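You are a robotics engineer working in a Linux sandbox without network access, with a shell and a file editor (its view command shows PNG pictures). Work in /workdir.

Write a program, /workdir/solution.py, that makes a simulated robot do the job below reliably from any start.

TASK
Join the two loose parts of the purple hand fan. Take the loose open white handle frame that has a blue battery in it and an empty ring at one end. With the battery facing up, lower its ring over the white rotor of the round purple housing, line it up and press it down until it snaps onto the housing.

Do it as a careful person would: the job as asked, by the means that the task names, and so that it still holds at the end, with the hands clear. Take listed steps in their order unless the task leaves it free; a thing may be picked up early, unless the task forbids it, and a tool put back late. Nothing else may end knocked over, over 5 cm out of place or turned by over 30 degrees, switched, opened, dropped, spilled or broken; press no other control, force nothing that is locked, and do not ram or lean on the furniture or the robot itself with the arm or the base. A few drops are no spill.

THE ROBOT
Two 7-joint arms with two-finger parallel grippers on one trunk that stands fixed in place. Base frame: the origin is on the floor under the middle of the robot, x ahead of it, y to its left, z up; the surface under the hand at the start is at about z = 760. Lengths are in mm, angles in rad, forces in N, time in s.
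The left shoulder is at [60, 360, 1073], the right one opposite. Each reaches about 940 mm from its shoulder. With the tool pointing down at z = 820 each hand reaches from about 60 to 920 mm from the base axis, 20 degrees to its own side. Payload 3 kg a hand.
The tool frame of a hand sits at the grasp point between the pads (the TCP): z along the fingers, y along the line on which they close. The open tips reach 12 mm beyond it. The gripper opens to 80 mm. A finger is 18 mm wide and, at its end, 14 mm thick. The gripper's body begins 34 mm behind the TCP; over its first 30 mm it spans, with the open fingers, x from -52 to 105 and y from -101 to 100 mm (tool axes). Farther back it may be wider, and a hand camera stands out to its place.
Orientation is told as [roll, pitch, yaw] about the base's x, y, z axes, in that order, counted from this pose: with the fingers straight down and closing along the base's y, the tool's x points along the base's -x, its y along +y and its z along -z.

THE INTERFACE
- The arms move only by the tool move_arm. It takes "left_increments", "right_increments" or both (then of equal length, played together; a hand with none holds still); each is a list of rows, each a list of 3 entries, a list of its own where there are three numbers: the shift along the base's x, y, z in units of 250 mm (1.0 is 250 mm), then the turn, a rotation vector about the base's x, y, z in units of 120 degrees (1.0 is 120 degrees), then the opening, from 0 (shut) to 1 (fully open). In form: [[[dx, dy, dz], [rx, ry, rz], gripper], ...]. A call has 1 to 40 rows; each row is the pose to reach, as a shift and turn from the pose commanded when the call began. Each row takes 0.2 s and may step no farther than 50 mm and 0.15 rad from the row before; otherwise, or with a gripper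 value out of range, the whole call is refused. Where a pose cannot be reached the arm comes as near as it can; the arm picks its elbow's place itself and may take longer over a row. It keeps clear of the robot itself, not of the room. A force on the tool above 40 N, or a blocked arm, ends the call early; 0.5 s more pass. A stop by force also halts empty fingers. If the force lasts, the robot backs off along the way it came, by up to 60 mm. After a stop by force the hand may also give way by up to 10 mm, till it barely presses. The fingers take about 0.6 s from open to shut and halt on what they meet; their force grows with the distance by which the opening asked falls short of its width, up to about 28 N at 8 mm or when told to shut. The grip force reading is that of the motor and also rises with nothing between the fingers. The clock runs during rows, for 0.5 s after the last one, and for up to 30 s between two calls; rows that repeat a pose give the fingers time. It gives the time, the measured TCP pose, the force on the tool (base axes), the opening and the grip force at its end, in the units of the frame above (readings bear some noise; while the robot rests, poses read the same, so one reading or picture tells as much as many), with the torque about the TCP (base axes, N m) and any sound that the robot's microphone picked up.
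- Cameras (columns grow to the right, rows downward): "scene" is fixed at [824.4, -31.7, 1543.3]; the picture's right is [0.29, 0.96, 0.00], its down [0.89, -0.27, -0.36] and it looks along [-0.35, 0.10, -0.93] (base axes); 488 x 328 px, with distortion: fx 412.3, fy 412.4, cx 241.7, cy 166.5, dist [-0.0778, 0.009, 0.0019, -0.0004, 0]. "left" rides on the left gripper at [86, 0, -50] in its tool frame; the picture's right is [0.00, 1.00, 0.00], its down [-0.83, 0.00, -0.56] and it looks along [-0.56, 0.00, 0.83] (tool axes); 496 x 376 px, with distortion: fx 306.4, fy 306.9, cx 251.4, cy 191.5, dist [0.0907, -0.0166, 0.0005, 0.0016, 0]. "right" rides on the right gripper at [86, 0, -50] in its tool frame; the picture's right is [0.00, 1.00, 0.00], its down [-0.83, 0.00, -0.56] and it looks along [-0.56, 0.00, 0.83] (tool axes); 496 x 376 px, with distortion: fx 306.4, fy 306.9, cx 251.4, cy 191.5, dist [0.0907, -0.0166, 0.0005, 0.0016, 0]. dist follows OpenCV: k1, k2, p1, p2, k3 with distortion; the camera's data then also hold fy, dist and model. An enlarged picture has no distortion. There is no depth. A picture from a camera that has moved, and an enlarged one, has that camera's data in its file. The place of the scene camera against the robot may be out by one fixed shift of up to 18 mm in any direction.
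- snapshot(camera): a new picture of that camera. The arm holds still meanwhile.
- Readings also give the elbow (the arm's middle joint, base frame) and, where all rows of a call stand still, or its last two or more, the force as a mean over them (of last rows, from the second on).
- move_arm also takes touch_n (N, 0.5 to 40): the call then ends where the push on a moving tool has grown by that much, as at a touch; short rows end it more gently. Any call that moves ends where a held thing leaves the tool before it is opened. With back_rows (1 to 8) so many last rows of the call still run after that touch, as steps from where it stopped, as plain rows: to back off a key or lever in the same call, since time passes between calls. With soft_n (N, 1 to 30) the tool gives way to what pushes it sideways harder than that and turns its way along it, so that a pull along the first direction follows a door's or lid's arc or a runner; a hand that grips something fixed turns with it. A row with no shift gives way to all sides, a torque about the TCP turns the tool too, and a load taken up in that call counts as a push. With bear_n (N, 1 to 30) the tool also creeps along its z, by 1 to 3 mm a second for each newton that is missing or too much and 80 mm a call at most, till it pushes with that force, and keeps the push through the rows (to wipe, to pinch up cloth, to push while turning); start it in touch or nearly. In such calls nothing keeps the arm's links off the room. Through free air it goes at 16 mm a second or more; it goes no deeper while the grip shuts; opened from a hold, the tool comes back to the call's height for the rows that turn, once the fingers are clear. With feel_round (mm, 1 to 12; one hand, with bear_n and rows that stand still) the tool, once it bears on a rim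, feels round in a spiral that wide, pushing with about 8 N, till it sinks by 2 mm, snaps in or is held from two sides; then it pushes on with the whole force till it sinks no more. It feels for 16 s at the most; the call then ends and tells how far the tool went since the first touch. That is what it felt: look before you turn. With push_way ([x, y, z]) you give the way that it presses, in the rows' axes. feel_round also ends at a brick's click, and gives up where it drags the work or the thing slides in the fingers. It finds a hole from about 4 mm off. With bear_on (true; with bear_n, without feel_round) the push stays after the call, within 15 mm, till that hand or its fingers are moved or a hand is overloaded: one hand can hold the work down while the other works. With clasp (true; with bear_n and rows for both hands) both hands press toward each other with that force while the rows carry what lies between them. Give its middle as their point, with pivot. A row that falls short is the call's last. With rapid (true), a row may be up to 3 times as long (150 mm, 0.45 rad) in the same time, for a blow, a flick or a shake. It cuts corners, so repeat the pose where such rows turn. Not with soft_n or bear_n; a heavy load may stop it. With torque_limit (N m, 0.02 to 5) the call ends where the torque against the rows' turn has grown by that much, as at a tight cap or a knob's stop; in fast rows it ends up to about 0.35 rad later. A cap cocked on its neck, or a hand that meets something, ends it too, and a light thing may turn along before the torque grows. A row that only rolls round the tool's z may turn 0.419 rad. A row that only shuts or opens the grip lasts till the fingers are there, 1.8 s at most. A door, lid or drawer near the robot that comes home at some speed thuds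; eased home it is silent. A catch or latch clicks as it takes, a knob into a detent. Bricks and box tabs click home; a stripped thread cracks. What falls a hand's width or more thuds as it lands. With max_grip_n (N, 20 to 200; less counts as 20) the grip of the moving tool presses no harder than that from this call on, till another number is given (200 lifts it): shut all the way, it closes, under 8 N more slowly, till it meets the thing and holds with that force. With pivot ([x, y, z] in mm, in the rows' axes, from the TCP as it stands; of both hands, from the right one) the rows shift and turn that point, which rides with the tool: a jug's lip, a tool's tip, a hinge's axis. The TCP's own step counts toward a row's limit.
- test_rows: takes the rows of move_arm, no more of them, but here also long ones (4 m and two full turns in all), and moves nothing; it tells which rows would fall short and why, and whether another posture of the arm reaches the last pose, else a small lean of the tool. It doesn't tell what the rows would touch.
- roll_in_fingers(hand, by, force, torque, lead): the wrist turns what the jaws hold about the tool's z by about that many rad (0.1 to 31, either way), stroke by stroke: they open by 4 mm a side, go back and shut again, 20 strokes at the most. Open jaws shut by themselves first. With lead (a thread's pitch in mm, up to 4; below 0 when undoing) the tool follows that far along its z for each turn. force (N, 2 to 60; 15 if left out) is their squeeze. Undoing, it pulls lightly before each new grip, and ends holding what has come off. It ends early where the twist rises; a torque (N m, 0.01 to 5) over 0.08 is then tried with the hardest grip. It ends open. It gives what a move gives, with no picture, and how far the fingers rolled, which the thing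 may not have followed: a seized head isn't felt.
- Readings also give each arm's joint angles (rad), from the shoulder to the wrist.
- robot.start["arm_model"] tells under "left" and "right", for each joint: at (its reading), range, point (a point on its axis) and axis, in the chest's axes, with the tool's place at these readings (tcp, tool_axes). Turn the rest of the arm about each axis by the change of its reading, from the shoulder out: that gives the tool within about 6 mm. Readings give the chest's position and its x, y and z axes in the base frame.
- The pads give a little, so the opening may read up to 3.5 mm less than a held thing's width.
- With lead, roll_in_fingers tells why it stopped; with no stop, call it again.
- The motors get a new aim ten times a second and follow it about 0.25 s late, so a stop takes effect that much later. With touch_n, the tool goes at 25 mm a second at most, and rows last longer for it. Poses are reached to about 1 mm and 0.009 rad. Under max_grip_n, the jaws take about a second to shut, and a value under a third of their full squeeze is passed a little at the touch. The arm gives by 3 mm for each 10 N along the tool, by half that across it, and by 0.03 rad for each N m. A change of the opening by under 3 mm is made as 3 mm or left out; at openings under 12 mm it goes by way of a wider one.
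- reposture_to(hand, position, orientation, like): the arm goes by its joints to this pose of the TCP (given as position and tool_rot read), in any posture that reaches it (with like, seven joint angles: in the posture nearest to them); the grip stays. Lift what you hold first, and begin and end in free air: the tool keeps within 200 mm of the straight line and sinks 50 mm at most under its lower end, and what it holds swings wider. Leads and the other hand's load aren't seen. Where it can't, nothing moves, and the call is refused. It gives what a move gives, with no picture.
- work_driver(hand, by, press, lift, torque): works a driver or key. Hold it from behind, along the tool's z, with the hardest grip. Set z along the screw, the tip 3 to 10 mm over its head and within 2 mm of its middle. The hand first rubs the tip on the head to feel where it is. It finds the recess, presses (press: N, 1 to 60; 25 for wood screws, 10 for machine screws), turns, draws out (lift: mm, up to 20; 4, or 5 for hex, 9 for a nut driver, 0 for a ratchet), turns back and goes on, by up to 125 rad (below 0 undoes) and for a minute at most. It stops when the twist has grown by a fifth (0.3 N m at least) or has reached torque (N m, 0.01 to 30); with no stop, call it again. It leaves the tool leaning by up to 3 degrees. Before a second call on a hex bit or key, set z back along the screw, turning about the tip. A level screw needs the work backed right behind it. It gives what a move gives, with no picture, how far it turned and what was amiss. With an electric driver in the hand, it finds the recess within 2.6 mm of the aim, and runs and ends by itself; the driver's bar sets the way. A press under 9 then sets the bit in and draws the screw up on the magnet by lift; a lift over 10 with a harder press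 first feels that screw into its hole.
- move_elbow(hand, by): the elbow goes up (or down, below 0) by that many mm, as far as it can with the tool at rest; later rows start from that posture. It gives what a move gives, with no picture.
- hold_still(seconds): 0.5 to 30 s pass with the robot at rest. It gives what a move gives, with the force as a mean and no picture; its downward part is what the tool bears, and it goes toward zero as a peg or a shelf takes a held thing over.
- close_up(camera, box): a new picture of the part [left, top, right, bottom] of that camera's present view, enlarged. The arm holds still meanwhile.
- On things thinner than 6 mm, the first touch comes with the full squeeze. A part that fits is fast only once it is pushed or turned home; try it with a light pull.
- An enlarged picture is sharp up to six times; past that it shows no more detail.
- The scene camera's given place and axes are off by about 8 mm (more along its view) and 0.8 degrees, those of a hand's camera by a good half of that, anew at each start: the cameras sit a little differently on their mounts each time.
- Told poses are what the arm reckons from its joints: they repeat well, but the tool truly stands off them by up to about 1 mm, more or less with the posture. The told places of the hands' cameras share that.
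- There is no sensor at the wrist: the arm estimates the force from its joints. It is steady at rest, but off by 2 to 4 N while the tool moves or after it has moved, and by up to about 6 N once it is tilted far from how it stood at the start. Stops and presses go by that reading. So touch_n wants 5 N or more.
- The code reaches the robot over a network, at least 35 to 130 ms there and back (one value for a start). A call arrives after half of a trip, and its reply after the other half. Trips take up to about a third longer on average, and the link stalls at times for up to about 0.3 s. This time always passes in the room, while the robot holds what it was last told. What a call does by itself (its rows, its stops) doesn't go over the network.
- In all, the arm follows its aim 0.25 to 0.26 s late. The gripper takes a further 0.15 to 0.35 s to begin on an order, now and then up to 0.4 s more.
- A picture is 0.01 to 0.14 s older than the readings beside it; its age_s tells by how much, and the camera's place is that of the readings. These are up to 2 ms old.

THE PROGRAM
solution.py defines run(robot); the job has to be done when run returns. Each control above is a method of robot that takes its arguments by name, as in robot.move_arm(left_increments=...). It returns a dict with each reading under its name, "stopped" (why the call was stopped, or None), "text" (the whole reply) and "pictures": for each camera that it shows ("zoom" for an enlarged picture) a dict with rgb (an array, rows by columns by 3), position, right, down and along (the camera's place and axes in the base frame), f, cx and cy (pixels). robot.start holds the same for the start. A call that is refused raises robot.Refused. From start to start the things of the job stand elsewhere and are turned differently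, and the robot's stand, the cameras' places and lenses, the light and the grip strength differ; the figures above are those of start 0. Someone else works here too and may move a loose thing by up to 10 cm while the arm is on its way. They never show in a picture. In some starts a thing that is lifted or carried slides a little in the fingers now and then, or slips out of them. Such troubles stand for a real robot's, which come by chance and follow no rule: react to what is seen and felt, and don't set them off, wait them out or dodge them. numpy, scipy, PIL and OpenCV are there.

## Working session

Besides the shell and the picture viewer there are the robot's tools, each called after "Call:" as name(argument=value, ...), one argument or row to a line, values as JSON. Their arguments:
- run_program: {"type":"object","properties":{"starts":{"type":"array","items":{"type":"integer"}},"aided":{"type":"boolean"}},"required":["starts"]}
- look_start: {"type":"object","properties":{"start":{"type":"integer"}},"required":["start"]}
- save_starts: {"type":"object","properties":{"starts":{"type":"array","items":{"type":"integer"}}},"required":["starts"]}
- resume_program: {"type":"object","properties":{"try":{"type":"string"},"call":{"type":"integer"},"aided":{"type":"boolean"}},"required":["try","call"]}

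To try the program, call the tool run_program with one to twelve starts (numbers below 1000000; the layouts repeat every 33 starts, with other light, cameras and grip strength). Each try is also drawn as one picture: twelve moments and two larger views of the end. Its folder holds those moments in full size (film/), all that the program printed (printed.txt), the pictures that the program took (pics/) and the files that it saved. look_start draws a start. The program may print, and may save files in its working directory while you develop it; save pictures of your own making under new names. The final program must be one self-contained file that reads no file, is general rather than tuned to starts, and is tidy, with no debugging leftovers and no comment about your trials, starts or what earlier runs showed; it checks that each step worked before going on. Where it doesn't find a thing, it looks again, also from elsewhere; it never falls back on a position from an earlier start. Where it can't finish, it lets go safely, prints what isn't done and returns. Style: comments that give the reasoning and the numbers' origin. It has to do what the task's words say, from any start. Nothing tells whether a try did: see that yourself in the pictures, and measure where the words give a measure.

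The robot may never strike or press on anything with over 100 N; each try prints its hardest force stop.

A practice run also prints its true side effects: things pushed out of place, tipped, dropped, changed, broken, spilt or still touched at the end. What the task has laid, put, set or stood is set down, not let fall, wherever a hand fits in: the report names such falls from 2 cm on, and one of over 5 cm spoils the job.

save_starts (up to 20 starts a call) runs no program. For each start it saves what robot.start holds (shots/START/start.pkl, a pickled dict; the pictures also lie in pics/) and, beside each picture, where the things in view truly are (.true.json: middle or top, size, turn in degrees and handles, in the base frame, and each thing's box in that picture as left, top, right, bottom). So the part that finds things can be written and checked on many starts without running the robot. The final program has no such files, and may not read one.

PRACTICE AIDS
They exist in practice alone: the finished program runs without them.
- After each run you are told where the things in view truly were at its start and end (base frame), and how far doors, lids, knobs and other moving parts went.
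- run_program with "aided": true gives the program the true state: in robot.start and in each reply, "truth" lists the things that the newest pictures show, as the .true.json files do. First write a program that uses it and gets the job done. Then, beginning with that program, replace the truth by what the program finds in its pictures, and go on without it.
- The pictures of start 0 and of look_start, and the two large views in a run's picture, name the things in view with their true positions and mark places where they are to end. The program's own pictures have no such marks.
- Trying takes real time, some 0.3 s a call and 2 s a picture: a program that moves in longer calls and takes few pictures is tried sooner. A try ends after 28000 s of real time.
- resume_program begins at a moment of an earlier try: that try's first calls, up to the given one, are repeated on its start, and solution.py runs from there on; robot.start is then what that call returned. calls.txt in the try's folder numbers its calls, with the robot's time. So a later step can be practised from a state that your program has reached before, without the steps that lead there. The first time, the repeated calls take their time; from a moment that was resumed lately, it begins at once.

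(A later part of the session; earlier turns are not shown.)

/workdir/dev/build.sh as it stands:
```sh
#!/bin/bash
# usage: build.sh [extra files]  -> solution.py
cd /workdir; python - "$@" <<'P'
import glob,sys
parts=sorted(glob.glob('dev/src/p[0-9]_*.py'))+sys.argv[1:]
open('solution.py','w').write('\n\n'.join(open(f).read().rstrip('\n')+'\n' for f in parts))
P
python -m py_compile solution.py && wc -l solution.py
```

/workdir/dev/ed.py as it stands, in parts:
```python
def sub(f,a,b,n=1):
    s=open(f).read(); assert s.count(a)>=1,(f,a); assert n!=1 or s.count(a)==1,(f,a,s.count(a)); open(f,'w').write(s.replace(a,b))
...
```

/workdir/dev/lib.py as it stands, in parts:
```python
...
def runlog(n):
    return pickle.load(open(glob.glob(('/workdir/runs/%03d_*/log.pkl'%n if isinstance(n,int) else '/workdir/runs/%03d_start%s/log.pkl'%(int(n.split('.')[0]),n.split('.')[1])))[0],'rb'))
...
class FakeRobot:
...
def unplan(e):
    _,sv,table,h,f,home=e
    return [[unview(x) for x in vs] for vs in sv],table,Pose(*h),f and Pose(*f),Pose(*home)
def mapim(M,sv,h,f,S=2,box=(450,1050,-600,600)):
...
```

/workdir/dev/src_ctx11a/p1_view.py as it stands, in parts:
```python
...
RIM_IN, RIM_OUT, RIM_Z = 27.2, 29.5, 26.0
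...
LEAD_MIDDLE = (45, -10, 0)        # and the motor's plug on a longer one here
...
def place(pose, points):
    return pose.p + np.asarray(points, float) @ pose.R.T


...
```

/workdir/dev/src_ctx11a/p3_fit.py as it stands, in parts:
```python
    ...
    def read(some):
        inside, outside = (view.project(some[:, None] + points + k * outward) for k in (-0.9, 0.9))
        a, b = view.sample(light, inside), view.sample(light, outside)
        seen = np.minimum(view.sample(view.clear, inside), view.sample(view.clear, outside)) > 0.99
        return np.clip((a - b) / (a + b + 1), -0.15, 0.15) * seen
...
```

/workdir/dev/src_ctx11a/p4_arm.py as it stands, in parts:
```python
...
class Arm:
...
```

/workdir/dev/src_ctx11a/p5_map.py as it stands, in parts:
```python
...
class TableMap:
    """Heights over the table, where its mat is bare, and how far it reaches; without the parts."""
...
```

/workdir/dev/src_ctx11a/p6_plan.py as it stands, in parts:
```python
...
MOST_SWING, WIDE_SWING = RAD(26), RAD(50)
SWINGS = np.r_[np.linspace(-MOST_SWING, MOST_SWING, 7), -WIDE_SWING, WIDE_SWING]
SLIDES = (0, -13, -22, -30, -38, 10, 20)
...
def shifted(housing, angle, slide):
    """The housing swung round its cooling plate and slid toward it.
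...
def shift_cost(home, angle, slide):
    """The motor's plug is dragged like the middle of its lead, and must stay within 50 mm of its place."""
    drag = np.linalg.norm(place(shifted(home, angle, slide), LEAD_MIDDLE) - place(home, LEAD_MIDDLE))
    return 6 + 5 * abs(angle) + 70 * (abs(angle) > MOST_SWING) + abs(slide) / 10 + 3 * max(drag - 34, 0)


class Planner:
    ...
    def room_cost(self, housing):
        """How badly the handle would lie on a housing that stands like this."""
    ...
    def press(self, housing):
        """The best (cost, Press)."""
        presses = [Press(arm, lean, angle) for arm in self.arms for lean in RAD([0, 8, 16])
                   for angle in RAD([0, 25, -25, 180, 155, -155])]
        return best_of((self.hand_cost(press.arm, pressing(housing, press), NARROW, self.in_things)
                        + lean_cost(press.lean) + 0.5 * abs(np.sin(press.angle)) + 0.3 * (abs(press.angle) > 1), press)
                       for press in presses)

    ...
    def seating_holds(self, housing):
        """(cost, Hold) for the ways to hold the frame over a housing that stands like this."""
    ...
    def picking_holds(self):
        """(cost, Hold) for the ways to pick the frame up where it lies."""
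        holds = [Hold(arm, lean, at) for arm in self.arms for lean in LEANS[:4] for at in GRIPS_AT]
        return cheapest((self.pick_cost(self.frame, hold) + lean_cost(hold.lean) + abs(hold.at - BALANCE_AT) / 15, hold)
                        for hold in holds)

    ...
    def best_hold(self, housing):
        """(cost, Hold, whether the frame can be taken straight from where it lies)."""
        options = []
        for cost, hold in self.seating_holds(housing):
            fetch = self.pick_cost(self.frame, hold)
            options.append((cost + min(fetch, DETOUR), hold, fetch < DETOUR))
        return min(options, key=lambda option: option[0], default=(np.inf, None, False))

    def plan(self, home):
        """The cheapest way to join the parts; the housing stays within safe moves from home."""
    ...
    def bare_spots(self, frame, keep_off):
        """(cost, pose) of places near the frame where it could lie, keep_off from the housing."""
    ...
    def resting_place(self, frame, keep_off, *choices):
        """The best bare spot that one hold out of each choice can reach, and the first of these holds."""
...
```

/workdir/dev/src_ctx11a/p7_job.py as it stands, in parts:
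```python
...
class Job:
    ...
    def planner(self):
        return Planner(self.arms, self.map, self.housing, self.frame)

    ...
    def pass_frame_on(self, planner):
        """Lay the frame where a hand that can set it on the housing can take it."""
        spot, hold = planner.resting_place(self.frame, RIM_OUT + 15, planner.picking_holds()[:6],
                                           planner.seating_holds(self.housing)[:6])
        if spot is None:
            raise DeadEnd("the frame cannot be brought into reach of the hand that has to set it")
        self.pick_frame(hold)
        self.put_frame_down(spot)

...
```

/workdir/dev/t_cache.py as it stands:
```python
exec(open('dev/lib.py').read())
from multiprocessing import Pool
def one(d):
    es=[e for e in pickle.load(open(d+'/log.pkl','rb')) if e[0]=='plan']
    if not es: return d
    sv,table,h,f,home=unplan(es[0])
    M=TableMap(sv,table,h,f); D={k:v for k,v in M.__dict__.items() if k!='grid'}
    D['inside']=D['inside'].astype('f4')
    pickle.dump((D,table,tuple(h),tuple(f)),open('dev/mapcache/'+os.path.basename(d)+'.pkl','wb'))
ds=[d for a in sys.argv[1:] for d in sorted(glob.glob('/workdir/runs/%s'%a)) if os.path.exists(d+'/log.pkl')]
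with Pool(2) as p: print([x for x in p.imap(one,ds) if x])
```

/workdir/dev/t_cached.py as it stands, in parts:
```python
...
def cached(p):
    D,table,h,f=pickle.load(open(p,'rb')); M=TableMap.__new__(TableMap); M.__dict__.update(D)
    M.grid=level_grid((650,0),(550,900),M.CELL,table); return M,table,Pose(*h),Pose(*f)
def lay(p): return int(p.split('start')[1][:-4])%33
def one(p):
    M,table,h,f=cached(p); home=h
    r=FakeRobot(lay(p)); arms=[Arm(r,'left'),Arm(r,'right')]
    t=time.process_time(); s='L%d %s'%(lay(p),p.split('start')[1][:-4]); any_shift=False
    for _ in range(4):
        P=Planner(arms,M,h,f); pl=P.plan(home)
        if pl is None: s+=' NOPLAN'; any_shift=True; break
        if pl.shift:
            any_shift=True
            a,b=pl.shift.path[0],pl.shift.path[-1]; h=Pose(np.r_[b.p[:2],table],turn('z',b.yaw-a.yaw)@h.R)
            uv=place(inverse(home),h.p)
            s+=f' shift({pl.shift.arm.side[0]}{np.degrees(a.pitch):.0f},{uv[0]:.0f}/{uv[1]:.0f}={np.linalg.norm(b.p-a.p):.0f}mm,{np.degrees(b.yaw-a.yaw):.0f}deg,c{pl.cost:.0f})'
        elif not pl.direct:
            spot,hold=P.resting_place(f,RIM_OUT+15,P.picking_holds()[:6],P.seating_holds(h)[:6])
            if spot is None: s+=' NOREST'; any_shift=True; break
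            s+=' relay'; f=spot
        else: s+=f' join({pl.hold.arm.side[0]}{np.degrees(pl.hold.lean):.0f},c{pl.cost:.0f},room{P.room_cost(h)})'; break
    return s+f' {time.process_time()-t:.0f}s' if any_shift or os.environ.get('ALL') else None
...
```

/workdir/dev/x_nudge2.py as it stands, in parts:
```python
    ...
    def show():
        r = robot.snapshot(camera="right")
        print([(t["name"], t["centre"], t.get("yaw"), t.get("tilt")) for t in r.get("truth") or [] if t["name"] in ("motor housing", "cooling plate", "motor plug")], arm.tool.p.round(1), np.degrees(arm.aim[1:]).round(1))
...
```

```bash
cd /workdir && for s in 134 2 35; do echo == $s; grep -E "PLAN|REST|COOLER" runs/051_start$s/log.txt | cut -c1-200 | head -30; done; OMP_NUM_THREADS=1 python dev/t_cache.py '051*' '049*'; cat dev/t_l2.py; cat dev/lib.py | head -60
```

```text
== 134
   COOLER ('motor plug', (656.0, -322.0, 763.0), 56.0, 0)
   COOLER ('cooling plate', (602.0, -370.0, 762.0), 2.0, 0)
  PLAN (68.5, 'right', 0, False, ('right', array([-16.45,  24.86,   0.  ]), 26, 0)) room inf
   COOLER ('motor plug', (655.0, -323.0, 763.0), 56.0, 2)
   COOLER ('cooling plate', (597.0, -341.0, 762.0), 7.0, 0)
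   COOLER ('motor plug', (646.0, -298.0, 764.0), 33.0, 18)
  PLAN (24.0, 'right', 0, False, None) room 12
  REST (array([ 788.43,   28.64,  759.9 ,    0.  ,    0.  , -134.  ]), 'left', 0, 84)
  PLAN (12.0, 'right', 0, True, None) room 12
   COOLER ('motor plug', (647.0, -298.0, 764.0), 33.0, 18)
   COOLER ('motor plug', (646.0, -299.0, 764.0), 33.0, 18)
   COOLER ('motor plug', (644.0, -299.0, 765.0), 32.0, 29)
   COOLER ('motor plug', (644.0, -298.0, 764.0), 24.0, 22)
   COOLER ('cooling plate', (597.0, -340.0, 762.0), 7.0, 0)
   COOLER ('motor plug', (643.0, -297.0, 764.0), 31.0, 21)
   COOLER ('cooling plate', (597.0, -339.0, 762.0), 6.0, 2)
   COOLER ('motor plug', (644.0, -297.0, 764.0), 32.0, 19)
== 2
   COOLER ('motor plug', (656.0, -322.0, 763.0), 56.0, 0)
  PLAN (92.4, 'right', 0, False, ('right', array([-19.56, -13.32,   0.  ]), 50, 0)) room inf
   COOLER ('cooling plate', (602.0, -370.0, 762.0), 2.0, 0)
   COOLER ('cooling plate', (603.0, -370.0, 762.0), 10.0, 0)
   COOLER ('motor plug', (633.0, -304.0, 764.0), 65.0, 12)
   COOLER ('cooling plate', (603.0, -371.0, 762.0), 10.0, 0)
   COOLER ('motor plug', (632.0, -303.0, 763.0), 68.0, 9)
  PLAN (13.0, 'right', 0, False, None) room 0
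  REST None
  PLAN (117.2, 'right', 0, False, ('right', array([ 2.01, 46.93,  0.01]), -24, 0)) room 0
   COOLER ('cooling plate', (597.0, -332.0, 762.0), 10.0, 0)
   COOLER ('motor plug', (642.0, -279.0, 763.0), 53.0, 9)
  PLAN (24.0, 'right', 0, False, None) room 12
  REST (array([ 796.26,    2.33,  759.85,    0.  ,    0.  , -149.  ]), 'left', 0, 84)
  PLAN (12.0, 'right', 0, True, None) room 12
   COOLER ('motor plug', (643.0, -279.0, 763.0), 53.0, 9)
   COOLER ('motor plug', (642.0, -280.0, 764.0), 47.0, 21)
   COOLER ('motor plug', (641.0, -279.0, 764.0), 38.0, 26)
   COOLER ('motor plug', (640.0, -278.0, 764.0), 39.0, 22)
   COOLER ('cooling plate', (596.0, -331.0, 762.0), 11.0, 0)
   COOLER ('motor plug', (639.0, -278.0, 764.0), 41.0, 21)
   COOLER ('cooling plate', (596.0, -331.0, 762.0), 11.0, 3)
   COOLER ('motor plug', (639.0, -278.0, 764.0), 43.0, 21)
== 35
   COOLER ('motor plug', (656.0, -322.0, 763.0), 56.0, 0)
  PLAN (93.2, 'right', 0, False, ('right', array([-18.1 ,  32.55,   0.  ]), 26, 0)) room inf
   COOLER ('cooling plate', (602.0, -370.0, 762.0), 2.0, 0)
   COOLER ('motor plug', (655.0, -323.0, 763.0), 56.0, 1)
   COOLER ('cooling plate', (594.0, -334.0, 762.0), 10.0, 0)
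   COOLER ('motor plug', (642.0, -292.0, 764.0), 29.0, 20)
   COOLER ('motor plug', (643.0, -292.0, 764.0), 30.0, 19)
  PLAN (24.0, 'right', 0, False, None) room 12
  REST (array([ 788.87,   29.88,  759.86,    0.  ,    0.  , -136.  ]), 'left', 0, 84)
  PLAN (12.0, 'right', 0, True, None) room 12
  PLAN (12.0, 'right', 0, True, None) room 12
   COOLER ('motor plug', (643.0, -292.0, 764.0), 31.0, 19)
   COOLER ('motor plug', (643.0, -292.0, 764.0), 32.0, 16)
   COOLER ('motor plug', (640.0, -293.0, 765.0), 31.0, 33)
   COOLER ('motor plug', (640.0, -293.0, 764.0), 29.0, 27)
   COOLER ('motor plug', (640.0, -291.0, 765.0), 34.0, 32)
   COOLER ('motor plug', (640.0, -290.0, 764.0), 35.0, 17)
   COOLER ('cooling plate', (594.0, -333.0, 762.0), 10.0, 0)
   COOLER ('motor plug', (641.0, -288.0, 764.0), 42.0, 27)
   COOLER ('cooling plate', (595.0, -332.0, 762.0), 6.0, 3)
   COOLER ('motor plug', (642.0, -288.0, 764.0), 42.0, 21)
[]
__name__='x'
exec(open('dev/t_cached.py').read())
ims=[]
for p in sys.argv[1:]:
    p=glob.glob('dev/mapcache/*start%s.pkl'%p)[0]
    M,table,h,f=cached(p); r=FakeRobot(lay(p)); arms=[Arm(r,'left'),Arm(r,'right')]
    P=Planner(arms,M,h,f); print(p,show(h))
    for ang in (-26,-13,0,13,20,26):
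        print('angle',ang,' cols lateral -24..24; rows slide')
        for slide in (20,10,0,-13,-26,-38):
            row=[]
            for lat in (-24,-16,-8,0,8,16,24):
                g=shifted(h,RAD(ang),slide); g=Pose(g.p+h.R@(lat*way(PLATE_WAY+np.pi/2)),g.R)
                c=P.room_cost(g); row.append('%3.0f/%3.0f'%(min(c,999),min(P.best_hold(g)[0],999)) if c<60 else '   .   ')
            if any('/' in x for x in row): print('  %4d'%slide,' '.join(row))
    sv,*_=unplan([e for e in pickle.load(open('runs/'+os.path.basename(p)[:-4]+'/log.pkl','rb')) if e[0]=='plan'][0])
    ims.append(mapim(M,sv,h,f,3,(h.p[0]-170,h.p[0]+170,h.p[1]-220,h.p[1]+180)))
cv2.imwrite('dev/m.png',np.hstack([i[:1010,:590] for i in ims]))
import json,glob,os,sys,numpy as np,cv2
for f in sorted(glob.glob('/workdir/dev/src/p[1-6]_*.py')): exec(open(f).read())
np.set_printoptions(precision=2,suppress=True,linewidth=200)
def load(path):
    c=json.load(open(path+'.json')); c['rgb']=cv2.imread(path+'.png')[...,::-1].copy()
    for k in ('position','right','down','along','dist'):
        if k in c: c[k]=np.array(c[k],float)
    return c
MOUNT_R=np.array([[0,1,0],[-.8277,0,-.5613],[-.5613,0,.8277]]).T
def tool_of(v):
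    R=v.told.R@MOUNT_R.T; return Pose(v.told.p-R@[86,0,-50],R)
def draw(v,pose,edges,S=2,col=(0,0,255),im=None):
    if im is None:
        im=cv2.resize((v.rgb[...,::-1]*(0.4+0.6*v.clear[...,None])).astype('u1'),None,fx=S,fy=S,interpolation=cv2.INTER_CUBIC)
    for p in v.project(place(pose,edges[:,0])): cv2.circle(im,tuple(np.round((p+.5)*S-.5).astype(int).tolist()),1 if S>1 else 0,col,-1)
    return im
def mont(ims,cols,out='/workdir/dev/m.png'):
    ims=[cv2.resize(i,ims[0].shape[1::-1]) for i in ims]; ims+=[ims[0]*0]*(-len(ims)%cols); cv2.imwrite(out,np.vstack([np.hstack(ims[i:i+cols]) for i in range(0,len(ims),cols)]))
def show(P): return np.r_[P.p,np.degrees(Rotation.from_matrix(P.R).as_euler('xyz'))]
import pickle
def unview(d):
    v=View.__new__(View); v.__dict__.update(d); v.rgb=d['rgb'].astype('f4'); v.clear=d['clear'].astype('f4'); v.told=Pose(*d['told']); v.camera=Pose(*d['camera']); return v
def runlog(n):
    return pickle.load(open(glob.glob(('/workdir/runs/%03d_*/log.pkl'%n if isinstance(n,int) else '/workdir/runs/%03d_start%s/log.pkl'%(int(n.split('.')[0]),n.split('.')[1])))[0],'rb'))
from collections import namedtuple
Survey = namedtuple("Survey", "middle views parts")
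class FakeRobot:
    def __init__(s,n): s.start=pickle.load(open('/workdir/shots/%d/start.pkl'%n,'rb'))
def unplan(e):
    _,sv,table,h,f,home=e
    return [[unview(x) for x in vs] for vs in sv],table,Pose(*h),f and Pose(*f),Pose(*home)
def mapim(M,sv,h,f,S=2,box=(450,1050,-600,600)):
    rgb=np.zeros(M.grid.shape,'f4')
    for s in sv:
        a,k=s[0].lay_flat(M.grid); rgb[k]=a[k]
    hm=cv2.applyColorMap(np.clip(M.heights*3.5,0,255).astype('u1'),cv2.COLORMAP_JET)
    hm[(M.heights<7)]=60; hm[(M.heights<7)&M.bare]=(0,110,0); hm[(M.inside==0)&(M.heights<7)]=0
    ph=M.parts(h,f)>0; hm[ph&~ndimage.binary_erosion(ph)]=255
    r0,c0=M.cells(np.array([box[0],box[2],0.])); r1,c1=M.cells(np.array([box[1],box[3],0.]))
    cr=lambda a: cv2.resize(np.ascontiguousarray(a[r0:r1,c0:c1].transpose(1,0,2)),None,fx=S,fy=S,interpolation=cv2.INTER_NEAREST)
    return np.vstack([cr(rgb[...,::-1].astype('u1')),cr(hm)])
```

```bash
cd /workdir && cat > dev/t_l2b.py <<'E'
__name__='x'
exec(open('dev/t_cached.py').read())
for p in sorted(glob.glob('dev/mapcache/*.pkl')):
    if str(lay(p)) not in sys.argv[1:]: continue
    M,table,h,f=cached(p); r=FakeRobot(lay(p)); arms=[Arm(r,'left'),Arm(r,'right')]
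    P=Planner(arms,M,h,f); print(p,show(h))
    rows=[]
    for a in SWINGS:
        for s in SLIDES:
            g=shifted(h,a,s); rc=P.room_cost(g)
            if np.isfinite(rc):
                drag=np.linalg.norm(place(g, LEAD_MIDDLE) - place(h, LEAD_MIDDLE))
                hc=P.best_hold(g)[0]
                if np.isfinite(hc): rows.append((shift_cost(h,a,s)+rc+hc,np.degrees(a),s,drag,shift_cost(h,a,s),rc,hc))
    for r_ in sorted(rows)[:7]: print('   tot %.0f ang %.0f slide %d drag %.0f shift %.0f room %.0f hold %.0f'%r_)
E
OMP_NUM_THREADS=1 python dev/t_l2b.py 2; grep -n "LEAD_MIDDLE\|PLATE_WAY" dev/src/*.py | head
```

```text
dev/mapcache/029_start68.pkl [ 595.11 -324.03  760.09    0.      0.    -21.16]
   tot 68 ang 26 slide -30 drag 45 shift 44 room 12 hold 12
   tot 93 ang 26 slide -38 drag 53 shift 69 room 12 hold 12
   tot 106 ang 50 slide 0 drag 28 shift 80 room 12 hold 13
   tot 115 ang 50 slide -13 drag 41 shift 103 room 0 hold 12
   tot 142 ang 50 slide -22 drag 50 shift 130 room 0 hold 12
   tot 166 ang 50 slide -30 drag 58 shift 154 room 0 hold 12
   tot 191 ang 50 slide -38 drag 66 shift 179 room 0 hold 12
dev/mapcache/033_start101.pkl [ 594.63 -325.44  760.03    0.      0.    -22.13]
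   tot 93 ang 26 slide -38 drag 53 shift 69 room 12 hold 12
   tot 115 ang 50 slide -13 drag 41 shift 103 room 0 hold 12
   tot 142 ang 50 slide -22 drag 50 shift 130 room 0 hold 12
   tot 166 ang 50 slide -30 drag 58 shift 154 room 0 hold 12
   tot 168 ang 26 slide -30 drag 45 shift 44 room 112 hold 12
   tot 191 ang 50 slide -38 drag 66 shift 179 room 0 hold 12
dev/mapcache/049_start101.pkl [ 594.51 -325.49  760.04    0.      0.    -22.11]
   tot 93 ang 26 slide -38 drag 53 shift 69 room 12 hold 12
   tot 115 ang 50 slide -13 drag 41 shift 103 room 0 hold 12
   tot 142 ang 50 slide -22 drag 50 shift 130 room 0 hold 12
   tot 166 ang 50 slide -30 drag 58 shift 154 room 0 hold 12
   tot 168 ang 26 slide -30 drag 45 shift 44 room 112 hold 12
   tot 191 ang 50 slide -38 drag 66 shift 179 room 0 hold 12
dev/mapcache/049_start68.pkl [ 594.91 -323.78  760.11    0.      0.    -21.08]
   tot 68 ang 26 slide -30 drag 45 shift 44 room 12 hold 12
   tot 93 ang 26 slide -38 drag 53 shift 69 room 12 hold 12
   tot 106 ang 50 slide 0 drag 28 shift 80 room 12 hold 13
   tot 115 ang 50 slide -13 drag 41 shift 103 room 0 hold 12
   tot 142 ang 50 slide -22 drag 50 shift 130 room 0 hold 12
   tot 166 ang 50 slide -30 drag 58 shift 154 room 0 hold 12
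   tot 184 ang 26 slide -22 drag 37 shift 20 room 152 hold 12
dev/mapcache/051_start134.pkl [ 594.63 -324.43  759.9     0.      0.    -21.82]
   tot 68 ang 26 slide -30 drag 45 shift 44 room 12 hold 12
   tot 92 ang 50 slide 0 drag 28 shift 80 room 0 hold 12
   tot 93 ang 26 slide -38 drag 53 shift 69 room 12 hold 12
   tot 115 ang 50 slide -13 drag 41 shift 103 room 0 hold 12
   tot 142 ang 50 slide -22 drag 50 shift 130 room 0 hold 12
   tot 166 ang 50 slide -30 drag 58 shift 154 room 0 hold 12
   tot 191 ang 50 slide -38 drag 66 shift 179 room 0 hold 12
dev/mapcache/051_start2.pkl [ 595.3  -324.75  759.86    0.      0.    -21.75]
   tot 92 ang 50 slide 0 drag 28 shift 80 room 0 hold 12
   tot 93 ang 26 slide -38 drag 53 shift 69 room 12 hold 12
   tot 115 ang 50 slide -13 drag 41 shift 103 room 0 hold 12
   tot 142 ang 50 slide -22 drag 50 shift 130 room 0 hold 12
   tot 166 ang 50 slide -30 drag 58 shift 154 room 0 hold 12
   tot 191 ang 50 slide -38 drag 66 shift 179 room 0 hold 12
   tot 208 ang 26 slide -30 drag 45 shift 44 room 152 hold 12
dev/mapcache/051_start35.pkl [ 594.72 -324.58  759.86    0.      0.    -21.16]
   tot 93 ang 26 slide -38 drag 53 shift 69 room 12 hold 12
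   tot 115 ang 50 slide -13 drag 41 shift 103 room 0 hold 12
   tot 142 ang 50 slide -22 drag 50 shift 130 room 0 hold 12
   tot 166 ang 50 slide -30 drag 58 shift 154 room 0 hold 12
   tot 185 ang 26 slide -22 drag 37 shift 20 room 152 hold 13
   tot 191 ang 50 slide -38 drag 66 shift 179 room 0 hold 12
   tot 208 ang 26 slide -30 drag 45 shift 44 room 152 hold 12
dev/src/p1_view.py:23:PLATE_WAY = RAD(-59)              # a cooling plate hangs on short leads on this side
dev/src/p1_view.py:24:LEAD_MIDDLE = (45, -10, 0)        # and the motor's plug on a longer one here
dev/src/p6_plan.py:82:    return nudge(housing, np.r_[slide * way(PLATE_WAY), 0, 0, angle], 28 * way(PLATE_WAY))
dev/src/p6_plan.py:87:    drag = np.linalg.norm(place(shifted(home, angle, slide), LEAD_MIDDLE) - place(home, LEAD_MIDDLE))
dev/src/p6_plan.py:136:        pivot = 28 * way(PLATE_WAY)
```

```bash
cd /workdir && sed -n '/def look_round/,/def aim_for/p' dev/src/p7*.py; cat dev/src/p5*.py
```

```text
    def look_round(self):
        self.surveys = []
        self.housing = self.find_housing()
        self.frame = self.taken_from = self.find_frame()
        # Each part needs the map all round it.
        for point in (self.housing.p, place(self.frame, [50, 0, 0])):
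            with suppress(OutOfSight):
                self.survey(point)
        self.draw_map()
        # Whatever the map does not show counts as tall, and the hand needs 150 mm round the housing.
        distances = np.linalg.norm(self.map.unknown - self.housing.p, axis=1)
        if (distances < 150).any():
            with suppress(OutOfSight):
                self.survey(self.map.unknown[distances.argmin()], reuse=0)
            self.draw_map()

    # ---- acting

    def shift_housing(self, shift):
        """Make room for the handle, hardly lifting, so that the cooling plate stays flat."""
        arm = shift.arm
        if not self.mounts.knows(arm.side) and not self.inspect_housing(self.housing, [arm]):
            raise Trouble("the housing has been moved")
        self.go(arm, shift.grip._replace(p=shift.grip.p + 75 * UP + 20 * way(shift.grip.yaw)), WIDE, shift.grip)
        fit = fit_housing(self.picture(arm), self.housing, 4)
        if fit is None:
            raise Trouble("the housing has been moved")
        slip = (fit.pose.p - self.housing.p) * [1, 1, 0]
        turns = arm.aim.yaw - shift.grip.yaw
        path = [Stance(s.p + slip, s.yaw + turns, s.pitch) for s in shift.path]
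        self.step(arm, path[0].raised(36))
        self.step(arm, path[0], stride=6, touch_n=10)
        self.set_fingers(arm, 0.)
        try:
            if abs(arm.read("finger_gap") - 2 * RIM_OUT) > 4:
                raise Trouble("the fingers did not close on the housing")
            self.step(arm, *[s.raised(3) for s in path], path[-1], stride=4, touch_n=15)
        finally:
            self.set_fingers(arm, WIDE)
            swing = turn("z", arm.aim.yaw - path[0].yaw)
            self.housing = Pose(np.r_[arm.tool.p[:2], self.table], swing @ self.housing.R)
        self.step(arm, arm.aim.raised(40), stride=10)
        found = self.inspect_housing(self.housing, [arm])
        if found is None:
            raise Trouble("the housing is not where it was put")
        self.housing = found

    def pick_frame(self, hold):
        arm = hold.arm
        views, poses = [], []
        grip = holding(self.frame, hold)
        if not self.mounts.knows(arm.side):
            self.go(*self.viewpoint([arm], place(self.frame, [40, 0, RING_Z]), 200,
                                    [CAMERA_SLANT, RAD(20), RAD(5)], grip.yaw))
            views.append(self.picture(arm))
        # From here, and leaning a little more, the whole ring is in view.
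        above = holding(self.frame, Hold(arm, min(hold.lean + RAD(12), LEANS.max()), GRIP_AT)).raised(75)
        self.go(arm, arm.within_reach(above), sequel=grip)
        views.append(self.picture(arm))
        for view in views:
            fit = fit_frame(view, self.frame, self.mounts.margin(arm.side), 0)
            if fit is None:
                self.astray = True
                raise Trouble("the frame has been moved")
            poses.append(fit.pose)
        self.frame = self.taken_from = self.mounts.learn(views, poses, RING_Z)
        self.take_frame(hold)

    def take_frame(self, hold):
        arm = hold.arm
        grip = arm.facing(holding(self.frame, hold))
        self.step(arm, grip.raised(70), opening=NARROW)
        self.step(arm, grip.raised(25))
        if arm.move(grip, stride=6, touch_n=8) or arm.read("ft_force")[2] > 4:
            if arm.tool.p[2] > grip.p[2] + 3:
                raise Trouble("a finger came down on something")
            self.step(arm, arm.aim.raised(2.5))       # the jaws must not scrape over the table
        self.set_fingers(arm, 0.)
        if abs(arm.read("finger_gap") - 2 * WALL_OUT) > 2.5:
            self.set_fingers(arm, NARROW)
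            self.astray = True
            raise Trouble("the fingers did not close on the frame")
        self.hold, self.in_hand, self.tips = hold, chain(inverse(arm.tool), self.frame), [0.]

    def aim_for(self, goal):
# ------------------------------------------------------------------ what stands on the table

STEREO_CELL = 1.5
LOWEST = 7.0                      # anything lower is lost in the map's noise
LOW = 16.0                        # the outline of a lying fan's rounded handle seems about so high
TALLEST = 70.0                    # a whole fan, the tallest thing near the parts


def stereo_points(views, table):
    """Points of the things in the first view, from views taken side by side and looking down.

    The pictures are laid flat on the table; whatever stands above it then appears shifted from
    one to the next, by more the higher it is. Only outlines and patterns give points.
    """
    eye = views[0].camera.p
    grid = level_grid(eye, 300, STEREO_CELL, table)
    size = grid.shape[1::-1]
    flats = [view.lay_flat(grid) for view in views]
    detail = [cv2.GaussianBlur(rgb, (0, 0), 0.7) - cv2.GaussianBlur(rgb, (0, 0), 3) for rgb, _ in flats]
    usable = [ndimage.binary_erosion(known, iterations=5).astype(np.float32) for _, known in flats]
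    # Even steps in that shift, from the floor to about 130 mm over the table.
    shifts = np.arange(-0.68, 0.5, 0.0125)
    costs = []
    for shift in shifts:
        height = (eye[2] - table) * shift / (1 + shift)
        total, count = 0, 1e-3
        for view, image, ok in zip(views[1:], detail[1:], usable[1:]):
            other = view.camera.p
            near, far = (1 - height / (e[2] - table) for e in (eye, other))
            origin = other + (eye + (grid[0, 0] - eye) * near - other) / far
            offset = (origin - grid[0, 0]) / STEREO_CELL
            warp = np.array([[near / far, 0, offset[0]], [0, near / far, offset[1]]])
            image, ok = (cv2.warpAffine(a, warp, size, flags=cv2.INTER_LINEAR | cv2.WARP_INVERSE_MAP)
                         for a in (image, ok))
            total = total + ok * cv2.transform(cv2.absdiff(image, detail[0]), np.ones((1, 3)))
            count = count + ok
        costs.append(np.where(count > 1.9, cv2.GaussianBlur(total, (0, 0), 1.7), np.inf))
    costs = np.array(costs)
    best = np.clip(costs.argmin(0), 1, len(shifts) - 2)
    before, least, after = (np.minimum(np.take_along_axis(costs, best[None] + k, 0)[0], 1e6) for k in (-1, 0, 1))
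    costs[np.abs(np.arange(len(shifts))[:, None, None] - best) <= 4] = np.inf
    rival = costs.min(0)
    sure = (usable[0] > 0) & (np.maximum(before, after) < 1e6) & np.isfinite(rival) & (rival > 1.35 * least + 2)
    fine = np.clip((before - after) / (2 * (before - 2 * least + after) + 1e-6), -0.5, 0.5)
    shift = shifts[best] + 0.0125 * fine
    # A true surface has neighbours at its height; a chance match has not.
    agree = sum(np.roll(sure, d, (0, 1)) & (np.abs(np.roll(shift, d, (0, 1)) - shift) < 0.02)
                for d in np.ndindex(5, 5) for d in [(d[0] - 2, d[1] - 2)])
    # The motor's red lead is limp and belongs to the housing.
    red, blue = tints(flats[0][0])
    lead = ndimage.binary_dilation((red > 0.1) & (red > blue + 0.2), iterations=4)
    # The mat beside an outline borrows its shift, so it is left out.
    keep = sure & (agree >= 12) & ~lead & ~is_mat(*flats[0])
    return eye + (grid[keep] - eye) / (1 + shift[keep, None])


def is_mat(rgb, known):
    """The green of the table's mat; a sheen pales it but keeps its hue."""
    hue, saturation, _ = cv2.split(cv2.cvtColor(cv2.GaussianBlur(rgb, (0, 0), 0.6) / 255, cv2.COLOR_RGB2HSV))
    greenish = known & (np.abs(hue - 150) < 32) & (saturation > 0.12)
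    return greenish & (np.abs(hue - np.median(hue[greenish])) < 22) if greenish.any() else greenish


class TableMap:
    """Heights over the table, where its mat is bare, and how far it reaches; without the parts."""
    CELL = 2.0

    def __init__(self, surveys, table, housing, frame):
        self.table = table
        self.grid = level_grid((650, 0), (550, 900), self.CELL, table)
        self.heights = np.zeros(self.grid.shape[:2], np.float32)
        self.bare = np.zeros(self.grid.shape[:2], bool)
        seen, measured = np.zeros_like(self.bare), np.zeros_like(self.bare)
        for views in surveys:
            points = stereo_points(views, table)
            np.maximum.at(self.heights, self.cells(points), np.minimum(points[:, 2] - table, TALLEST))
            flats = [view.lay_flat(self.grid) for view in views]
            self.bare |= np.any([is_mat(*flat) for flat in flats], 0)
            seen |= flats[0][1]
            measured |= ndimage.binary_erosion(np.all([known for _, known in flats], 0), iterations=8)
        outline = self.mat_outline()
        self.inside = ndimage.distance_transform_edt(outline) * self.CELL
        # Nothing tall floats over bare mat: such a point is a chance match.
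        empty = outline & (ndimage.uniform_filter((self.bare | ~outline) * 1., 9) > 0.9)
        self.heights[empty & (self.heights > 22)] = 0
        # A flat rail is let into the table; its shiny edges seem higher than they are.
        self.heights[self.long_strips(seen & outline & ~self.bare) & (self.heights < LOW)] = 0
        own = ndimage.distance_transform_edt(self.parts(housing, frame) == 0) * self.CELL < 12
        self.heights[own] = 0
        self.bare |= own & outline
        # A speck that stands alone is a chance match too; even a wire loop gives more cells than that.
        raised = self.heights >= LOWEST
        labels, _ = ndimage.label(ndimage.binary_dilation(raised, iterations=3))
        size = np.bincount(labels.ravel(), raised.ravel())[labels]
        self.heights[raised & (size < 20)] = 0
        unknown = ndimage.binary_opening(~measured & ~self.bare & (self.inside > 8), iterations=2)
        self.heights[unknown], self.unknown = TALLEST, self.grid[unknown]
        # Thin things that stick out of a tall one, like a fan's wire loop, count as part of it.
        near_tall = ndimage.distance_transform_edt(self.heights < LOW) * self.CELL < 30
        self.heights = np.maximum(self.heights, 12 * (near_tall & ~self.bare & (self.heights > 3)))
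        # What is low, under 5 square cm and by itself is the motor's plug, which fits under the handle.
        self.heights[~near_tall & (size < 125)] = 0

    def long_strips(self, mask):
        """Where the mask runs straight for 300 mm, half as long again as a whole fan."""
        strips = np.zeros(mask.shape, np.uint8)
        length = int(300 / self.CELL)
        lines = cv2.HoughLinesP(mask.astype(np.uint8), 1, RAD(0.5), length, minLineLength=length, maxLineGap=2)
        for x0, y0, x1, y1 in [] if lines is None else lines.reshape(-1, 4).tolist():
            cv2.line(strips, (x0, y0), (x1, y1), 1, 7)
        return strips > 0

    def mat_outline(self):
        labels, _ = ndimage.label(ndimage.binary_opening(self.bare, iterations=4))
        large = (np.bincount(labels.ravel()) > 1500)[labels] & (labels > 0)
        mask = np.zeros(self.bare.shape, np.uint8)
        if large.any():
            cv2.fillConvexPoly(mask, cv2.convexHull(cv2.findNonZero(large.astype(np.uint8))), 1)
        return mask > 0

    def cells(self, points):
        index = np.round((points - self.grid[0, 0]) / self.CELL).astype(int)
        return tuple(np.clip(index[..., k], 0, n - 1) for k, n in zip((1, 0), self.heights.shape))

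    def parts(self, housing=None, frame=None):
        """Heights of the two parts alone."""
        heights = np.zeros_like(self.heights)
        shapes = [(frame, circle(RING_OUT, 0), RING_Z),
                  (frame, block([0, TAIL], [-WALL_OUT, WALL_OUT], [0]), BATTERY_Z),
                  (housing, circle(RIM_OUT, 0), RIM_Z), (housing, circle(ROTOR_R, 0), ROTOR_Z)]
        for pose, corners, top in shapes:
            if pose is not None:
                rows, columns = self.cells(place(pose, corners))
                cv2.fillConvexPoly(heights, cv2.convexHull(np.stack([columns, rows], 1).astype(np.int32)), top)
        return heights

    def obstacles(self, margin, housing=None, frame=None):
        """A function that tells how deep the worst of some points lies in something."""
        reach = 2 * int(margin / self.CELL) + 1
        heights = cv2.dilate(np.maximum(self.heights, self.parts(housing, frame)),
                             cv2.getStructuringElement(cv2.MORPH_ELLIPSE, (reach, reach)))
        heights[heights < LOWEST] = -np.inf
        return lambda points: np.max(heights[self.cells(points)] + self.table - points[..., 2], -1)
```

```bash
cd /workdir && cat > dev/t_l2c.py <<'E'
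exec(open('dev/lib.py').read())
es=[e for e in runlog('051.2') if e[0]=='plan']
r=FakeRobot(2); arms=[Arm(r,'left'),Arm(r,'right')]
ims=[]
for k in (0,2):
    sv,table,h,f,home=unplan(es[k]); M=TableMap(sv,table,h,f)
    if k==0: _,_,h,_,_=unplan(es[1])
    P=Planner(arms,M,h,f)
    print(k,show(h),show(f),'room',P.room_cost(h),'hold',P.best_hold(h)[0],'press',P.press(h)[0],'spots',len(P.bare_spots(f,RIM_OUT+15)))
    print('  seat',[(round(c,1),x.arm.side,round(np.degrees(x.lean))) for c,x in P.seating_holds(h)])
    print('  pick',[(round(c,1),x.arm.side,round(np.degrees(x.lean)),x.at) for c,x in P.picking_holds()[:6]])
    ims.append(mapim(M,sv,h,f,2,(430,950,-520,260)))
cv2.imwrite('dev/m.png',np.hstack(ims)); print(ims[0].shape)
E
OMP_NUM_THREADS=1 python dev/t_l2c.py
```

```text
0 [ 575.82 -338.66  759.85    0.      0.     27.8 ] [827.27 -22.03 759.86   0.     0.   136.  ] room 0 hold inf press 0.0 spots 4768
  seat []
  pick [(np.float64(0.4), 'left', 0, 84), (np.float64(1.5), 'left', 7, 84), (np.float64(1.6), 'left', 7, 70), (np.float64(2.8), 'left', 0, 70), (np.float64(3.1), 'left', 14, 70), (np.float64(3.1), 'left', 14, 84)]
2 [ 575.53 -338.94  759.85    0.      0.     27.79] [827.3  -21.3  759.85   0.     0.   136.  ] room 0 hold inf press 0.0 spots 4728
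  seat []
  pick [(np.float64(0.4), 'left', 0, 84), (np.float64(1.3), 'left', 0, 98), (np.float64(1.5), 'left', 7, 84), (np.float64(1.6), 'left', 7, 70), (np.float64(2.3), 'left', 0, 112), (np.float64(2.4), 'left', 7, 98)]
(1040, 780, 3)
```

View /workdir/dev/m.png

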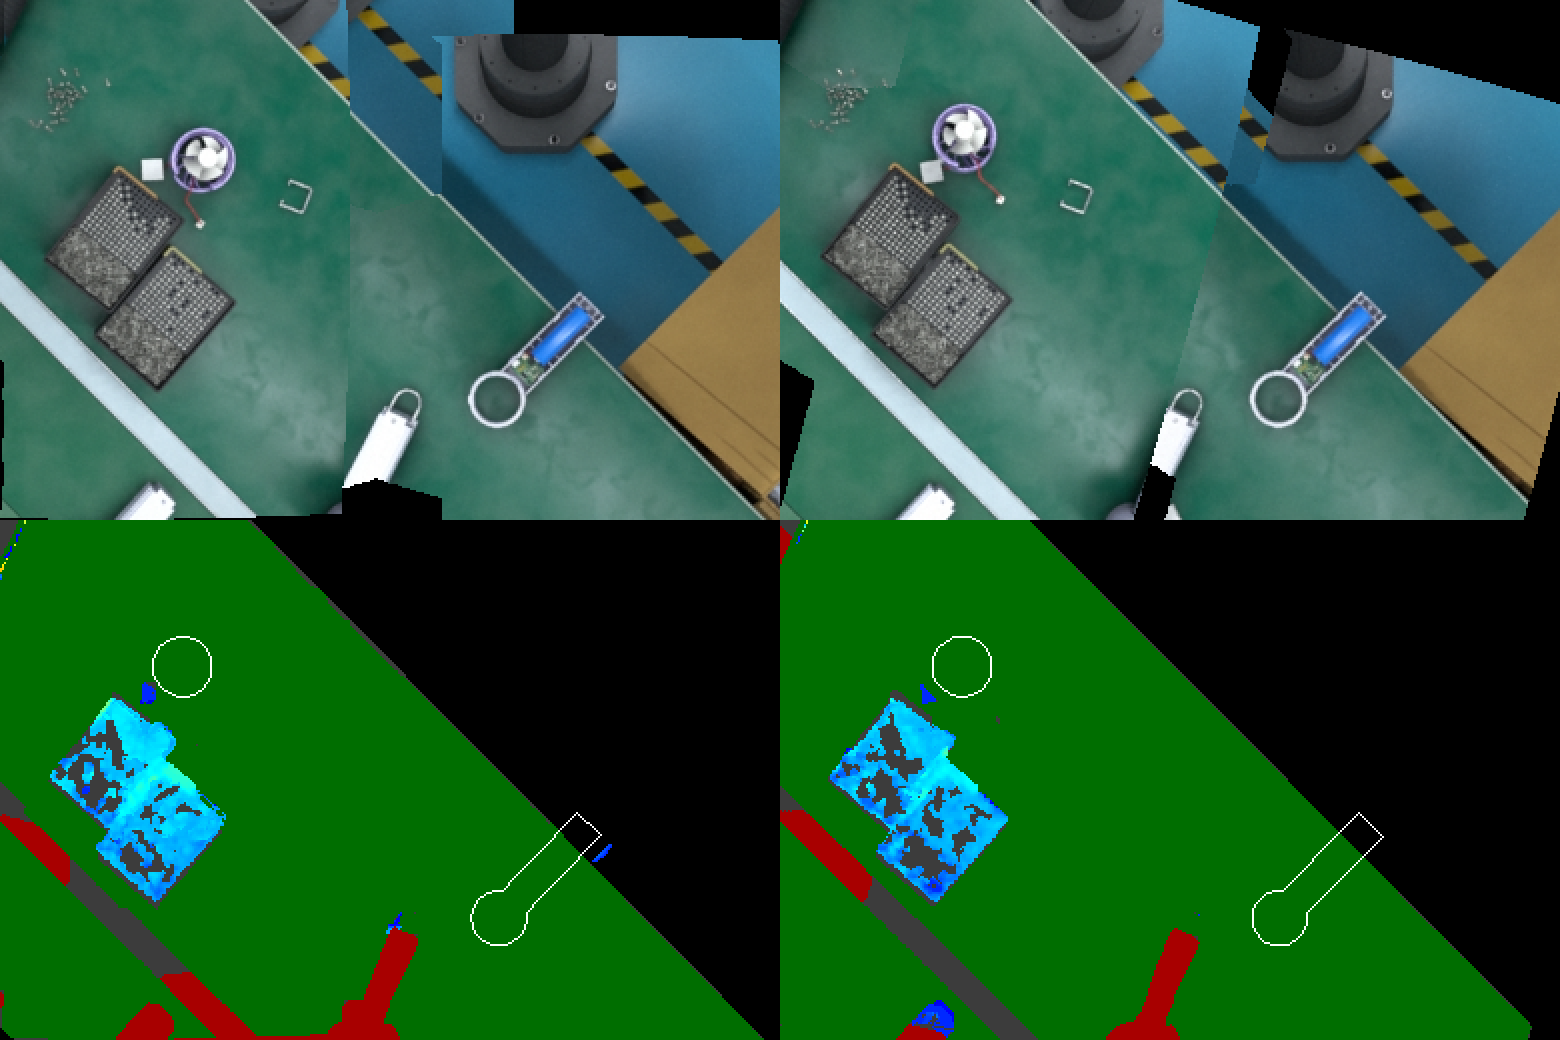

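```bash
cd /workdir && cat dev/ed.py && python - <<'E'
exec(open('dev/ed.py').read())
sub(P,"70 * (abs(angle) > MOST_SWING)","85 * (abs(angle) > MOST_SWING)")
sub(J,"""        spot, hold = planner.resting_place(self.frame, RIM_OUT + 15, planner.picking_holds()[:6],
                                           planner.seating_holds(self.housing)[:6])
""","""        seating = planner.seating_holds(self.housing)[:6] or [(0, self.plan.hold)]
        spot, hold = planner.resting_place(self.frame, RIM_OUT + 15, planner.picking_holds()[:6], seating)
""")
E
sed -i 's/P.seating_holds(h)\[:6\])/P.seating_holds(h)[:6] or [(0,pl.hold)])/' dev/t_cached.py
OMP_NUM_THREADS=1 timeout 560 python dev/t_cached.py
```

```text
def sub(f,a,b,n=1):
    s=open(f).read(); assert s.count(a)>=1,(f,a); assert n!=1 or s.count(a)==1,(f,a,s.count(a)); open(f,'w').write(s.replace(a,b))
def cut(f,a,b,new=''):
    s=open(f).read(); i=s.index(a); j=s.index(b,i); open(f,'w').write(s[:i]+new+s[j:])
V,C,F,A,M,P,J=['/workdir/dev/src/'+n for n in 'p1_view.py p2_coarse.py p3_fit.py p4_arm.py p5_map.py p6_plan.py p7_job.py'.split()]
X,D='/workdir/dev/x_exp.py','/workdir/dev/x_debug.py'
L0 99 shift(l0,-6/-5=8mm,17deg,c8) join(r0,c0,room0) 1s
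L0 66 shift(l0,-6/-5=8mm,17deg,c8) join(r0,c0,room0) 1s
L1 100 shift(r0,-13/6=14mm,17deg,c21) relay join(r0,c0,room0) 4s
L1 67 shift(r0,-13/6=14mm,17deg,c21) relay join(r0,c0,room0) 5s
L2 134 shift(r0,-25/17=30mm,26deg,c68) relay join(r0,c12,room12) 2s
L2 101 shift(r0,-29/24=37mm,26deg,c93) relay join(r0,c12,room12) 2s
L2 68 shift(r0,-25/17=30mm,26deg,c68) relay join(r0,c12,room12) 2s
L2 35 shift(r0,-29/24=37mm,26deg,c93) relay join(r0,c12,room12) 2s
L2 101 shift(r0,-29/24=37mm,26deg,c93) relay join(r0,c12,room12) 3s
L2 2 shift(r0,-29/24=37mm,26deg,c93) relay join(r0,c12,room12) 3s
L2 68 shift(r0,-25/17=30mm,26deg,c68) relay join(r0,c12,room12) 3s
L4 70 shift(r0,-6/-5=8mm,17deg,c10) join(l7,c3,room0) 1s
L4 103 shift(r0,-6/-5=8mm,17deg,c10) join(l7,c2,room0) 1s
L6 105 shift(r0,-9/-9=13mm,26deg,c8) join(r0,c0,room0) 0s
L6 72 shift(r0,-9/-9=13mm,26deg,c8) join(r0,c0,room0) 1s
L12 78 shift(r18,10/-17=20mm,0deg,c29) relay join(r0,c4,room0) 9s
L13 13 shift(r10,14/-15=21mm,-9deg,c27) relay join(r-7,c5,room0) 7s
L13 79 shift(r0,8/3=8mm,-17deg,c36) relay join(r-17,c14,room0) 4s
L13 112 shift(r10,5/-9=10mm,0deg,c28) relay join(r-13,c8,room0) 5s
L13 145 shift(r10,4/2=4mm,-9deg,c31) relay join(r-13,c10,room0) 4s
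L14 113 shift(r-10,-9/-9=13mm,26deg,c28) relay join(r0,c5,room0) 3s
L14 14 shift(r-10,-9/-9=13mm,26deg,c30) relay join(r-7,c6,room0) 3s
L14 80 shift(r-10,-9/-9=13mm,26deg,c28) relay join(r0,c5,room0) 3s
L14 113 shift(r10,-4/-17=18mm,26deg,c25) relay join(r0,c2,room0) 3s
L15 81 shift(l0,8/3=8mm,-17deg,c8) join(r0,c0,room0) 1s
L16 82 shift(r10,9/-7=11mm,-9deg,c21) relay join(r0,c0,room0) 5s
L18 84 shift(r0,-9/-9=13mm,26deg,c12) join(l7,c3,room0) 2s
L19 85 shift(r0,9/-7=11mm,-9deg,c15) join(l20,c7,room0) 1s
L25 124 shift(r0,-9/-9=13mm,26deg,c11) join(r0,c1,room0) 1s
L25 91 shift(r0,-4/-17=18mm,26deg,c11) join(r0,c0,room0) 2s
L25 25 shift(r0,-9/-9=13mm,26deg,c11) join(r0,c1,room0) 1s
L26 125 shift(r10,-6/-5=8mm,17deg,c34) relay join(r-17,c13,room0) 6s
L26 26 shift(r10,-6/-5=8mm,17deg,c34) relay join(r-17,c13,room0) 7s
L26 92 shift(r10,-6/-5=8mm,17deg,c34) relay join(r-17,c13,room0) 5s
L29 29 shift(l0,8/3=8mm,-17deg,c8) join(r0,c0,room0) 1s
L29 95 shift(l0,8/3=8mm,-17deg,c8) join(r0,c0,room0) 1s
```

```bash
cd /workdir && dev/build.sh && cp solution.py dev/final_candidate_3.py && diff dev/final_candidate_2.py solution.py; md5sum solution.py
```

```text
1721 solution.py
965c965
<     return 6 + 5 * abs(angle) + 70 * (abs(angle) > MOST_SWING) + abs(slide) / 10 + 3 * max(drag - 34, 0)
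---
>     return 6 + 5 * abs(angle) + 85 * (abs(angle) > MOST_SWING) + abs(slide) / 10 + 3 * max(drag - 34, 0)
1637,1638c1637,1638
<         spot, hold = planner.resting_place(self.frame, RIM_OUT + 15, planner.picking_holds()[:6],
<                                            planner.seating_holds(self.housing)[:6])
---
>         seating = planner.seating_holds(self.housing)[:6] or [(0, self.plan.hold)]
>         spot, hold = planner.resting_place(self.frame, RIM_OUT + 15, planner.picking_holds()[:6], seating)
4eef54db42bc3a866d7cd55616014707  solution.py
```

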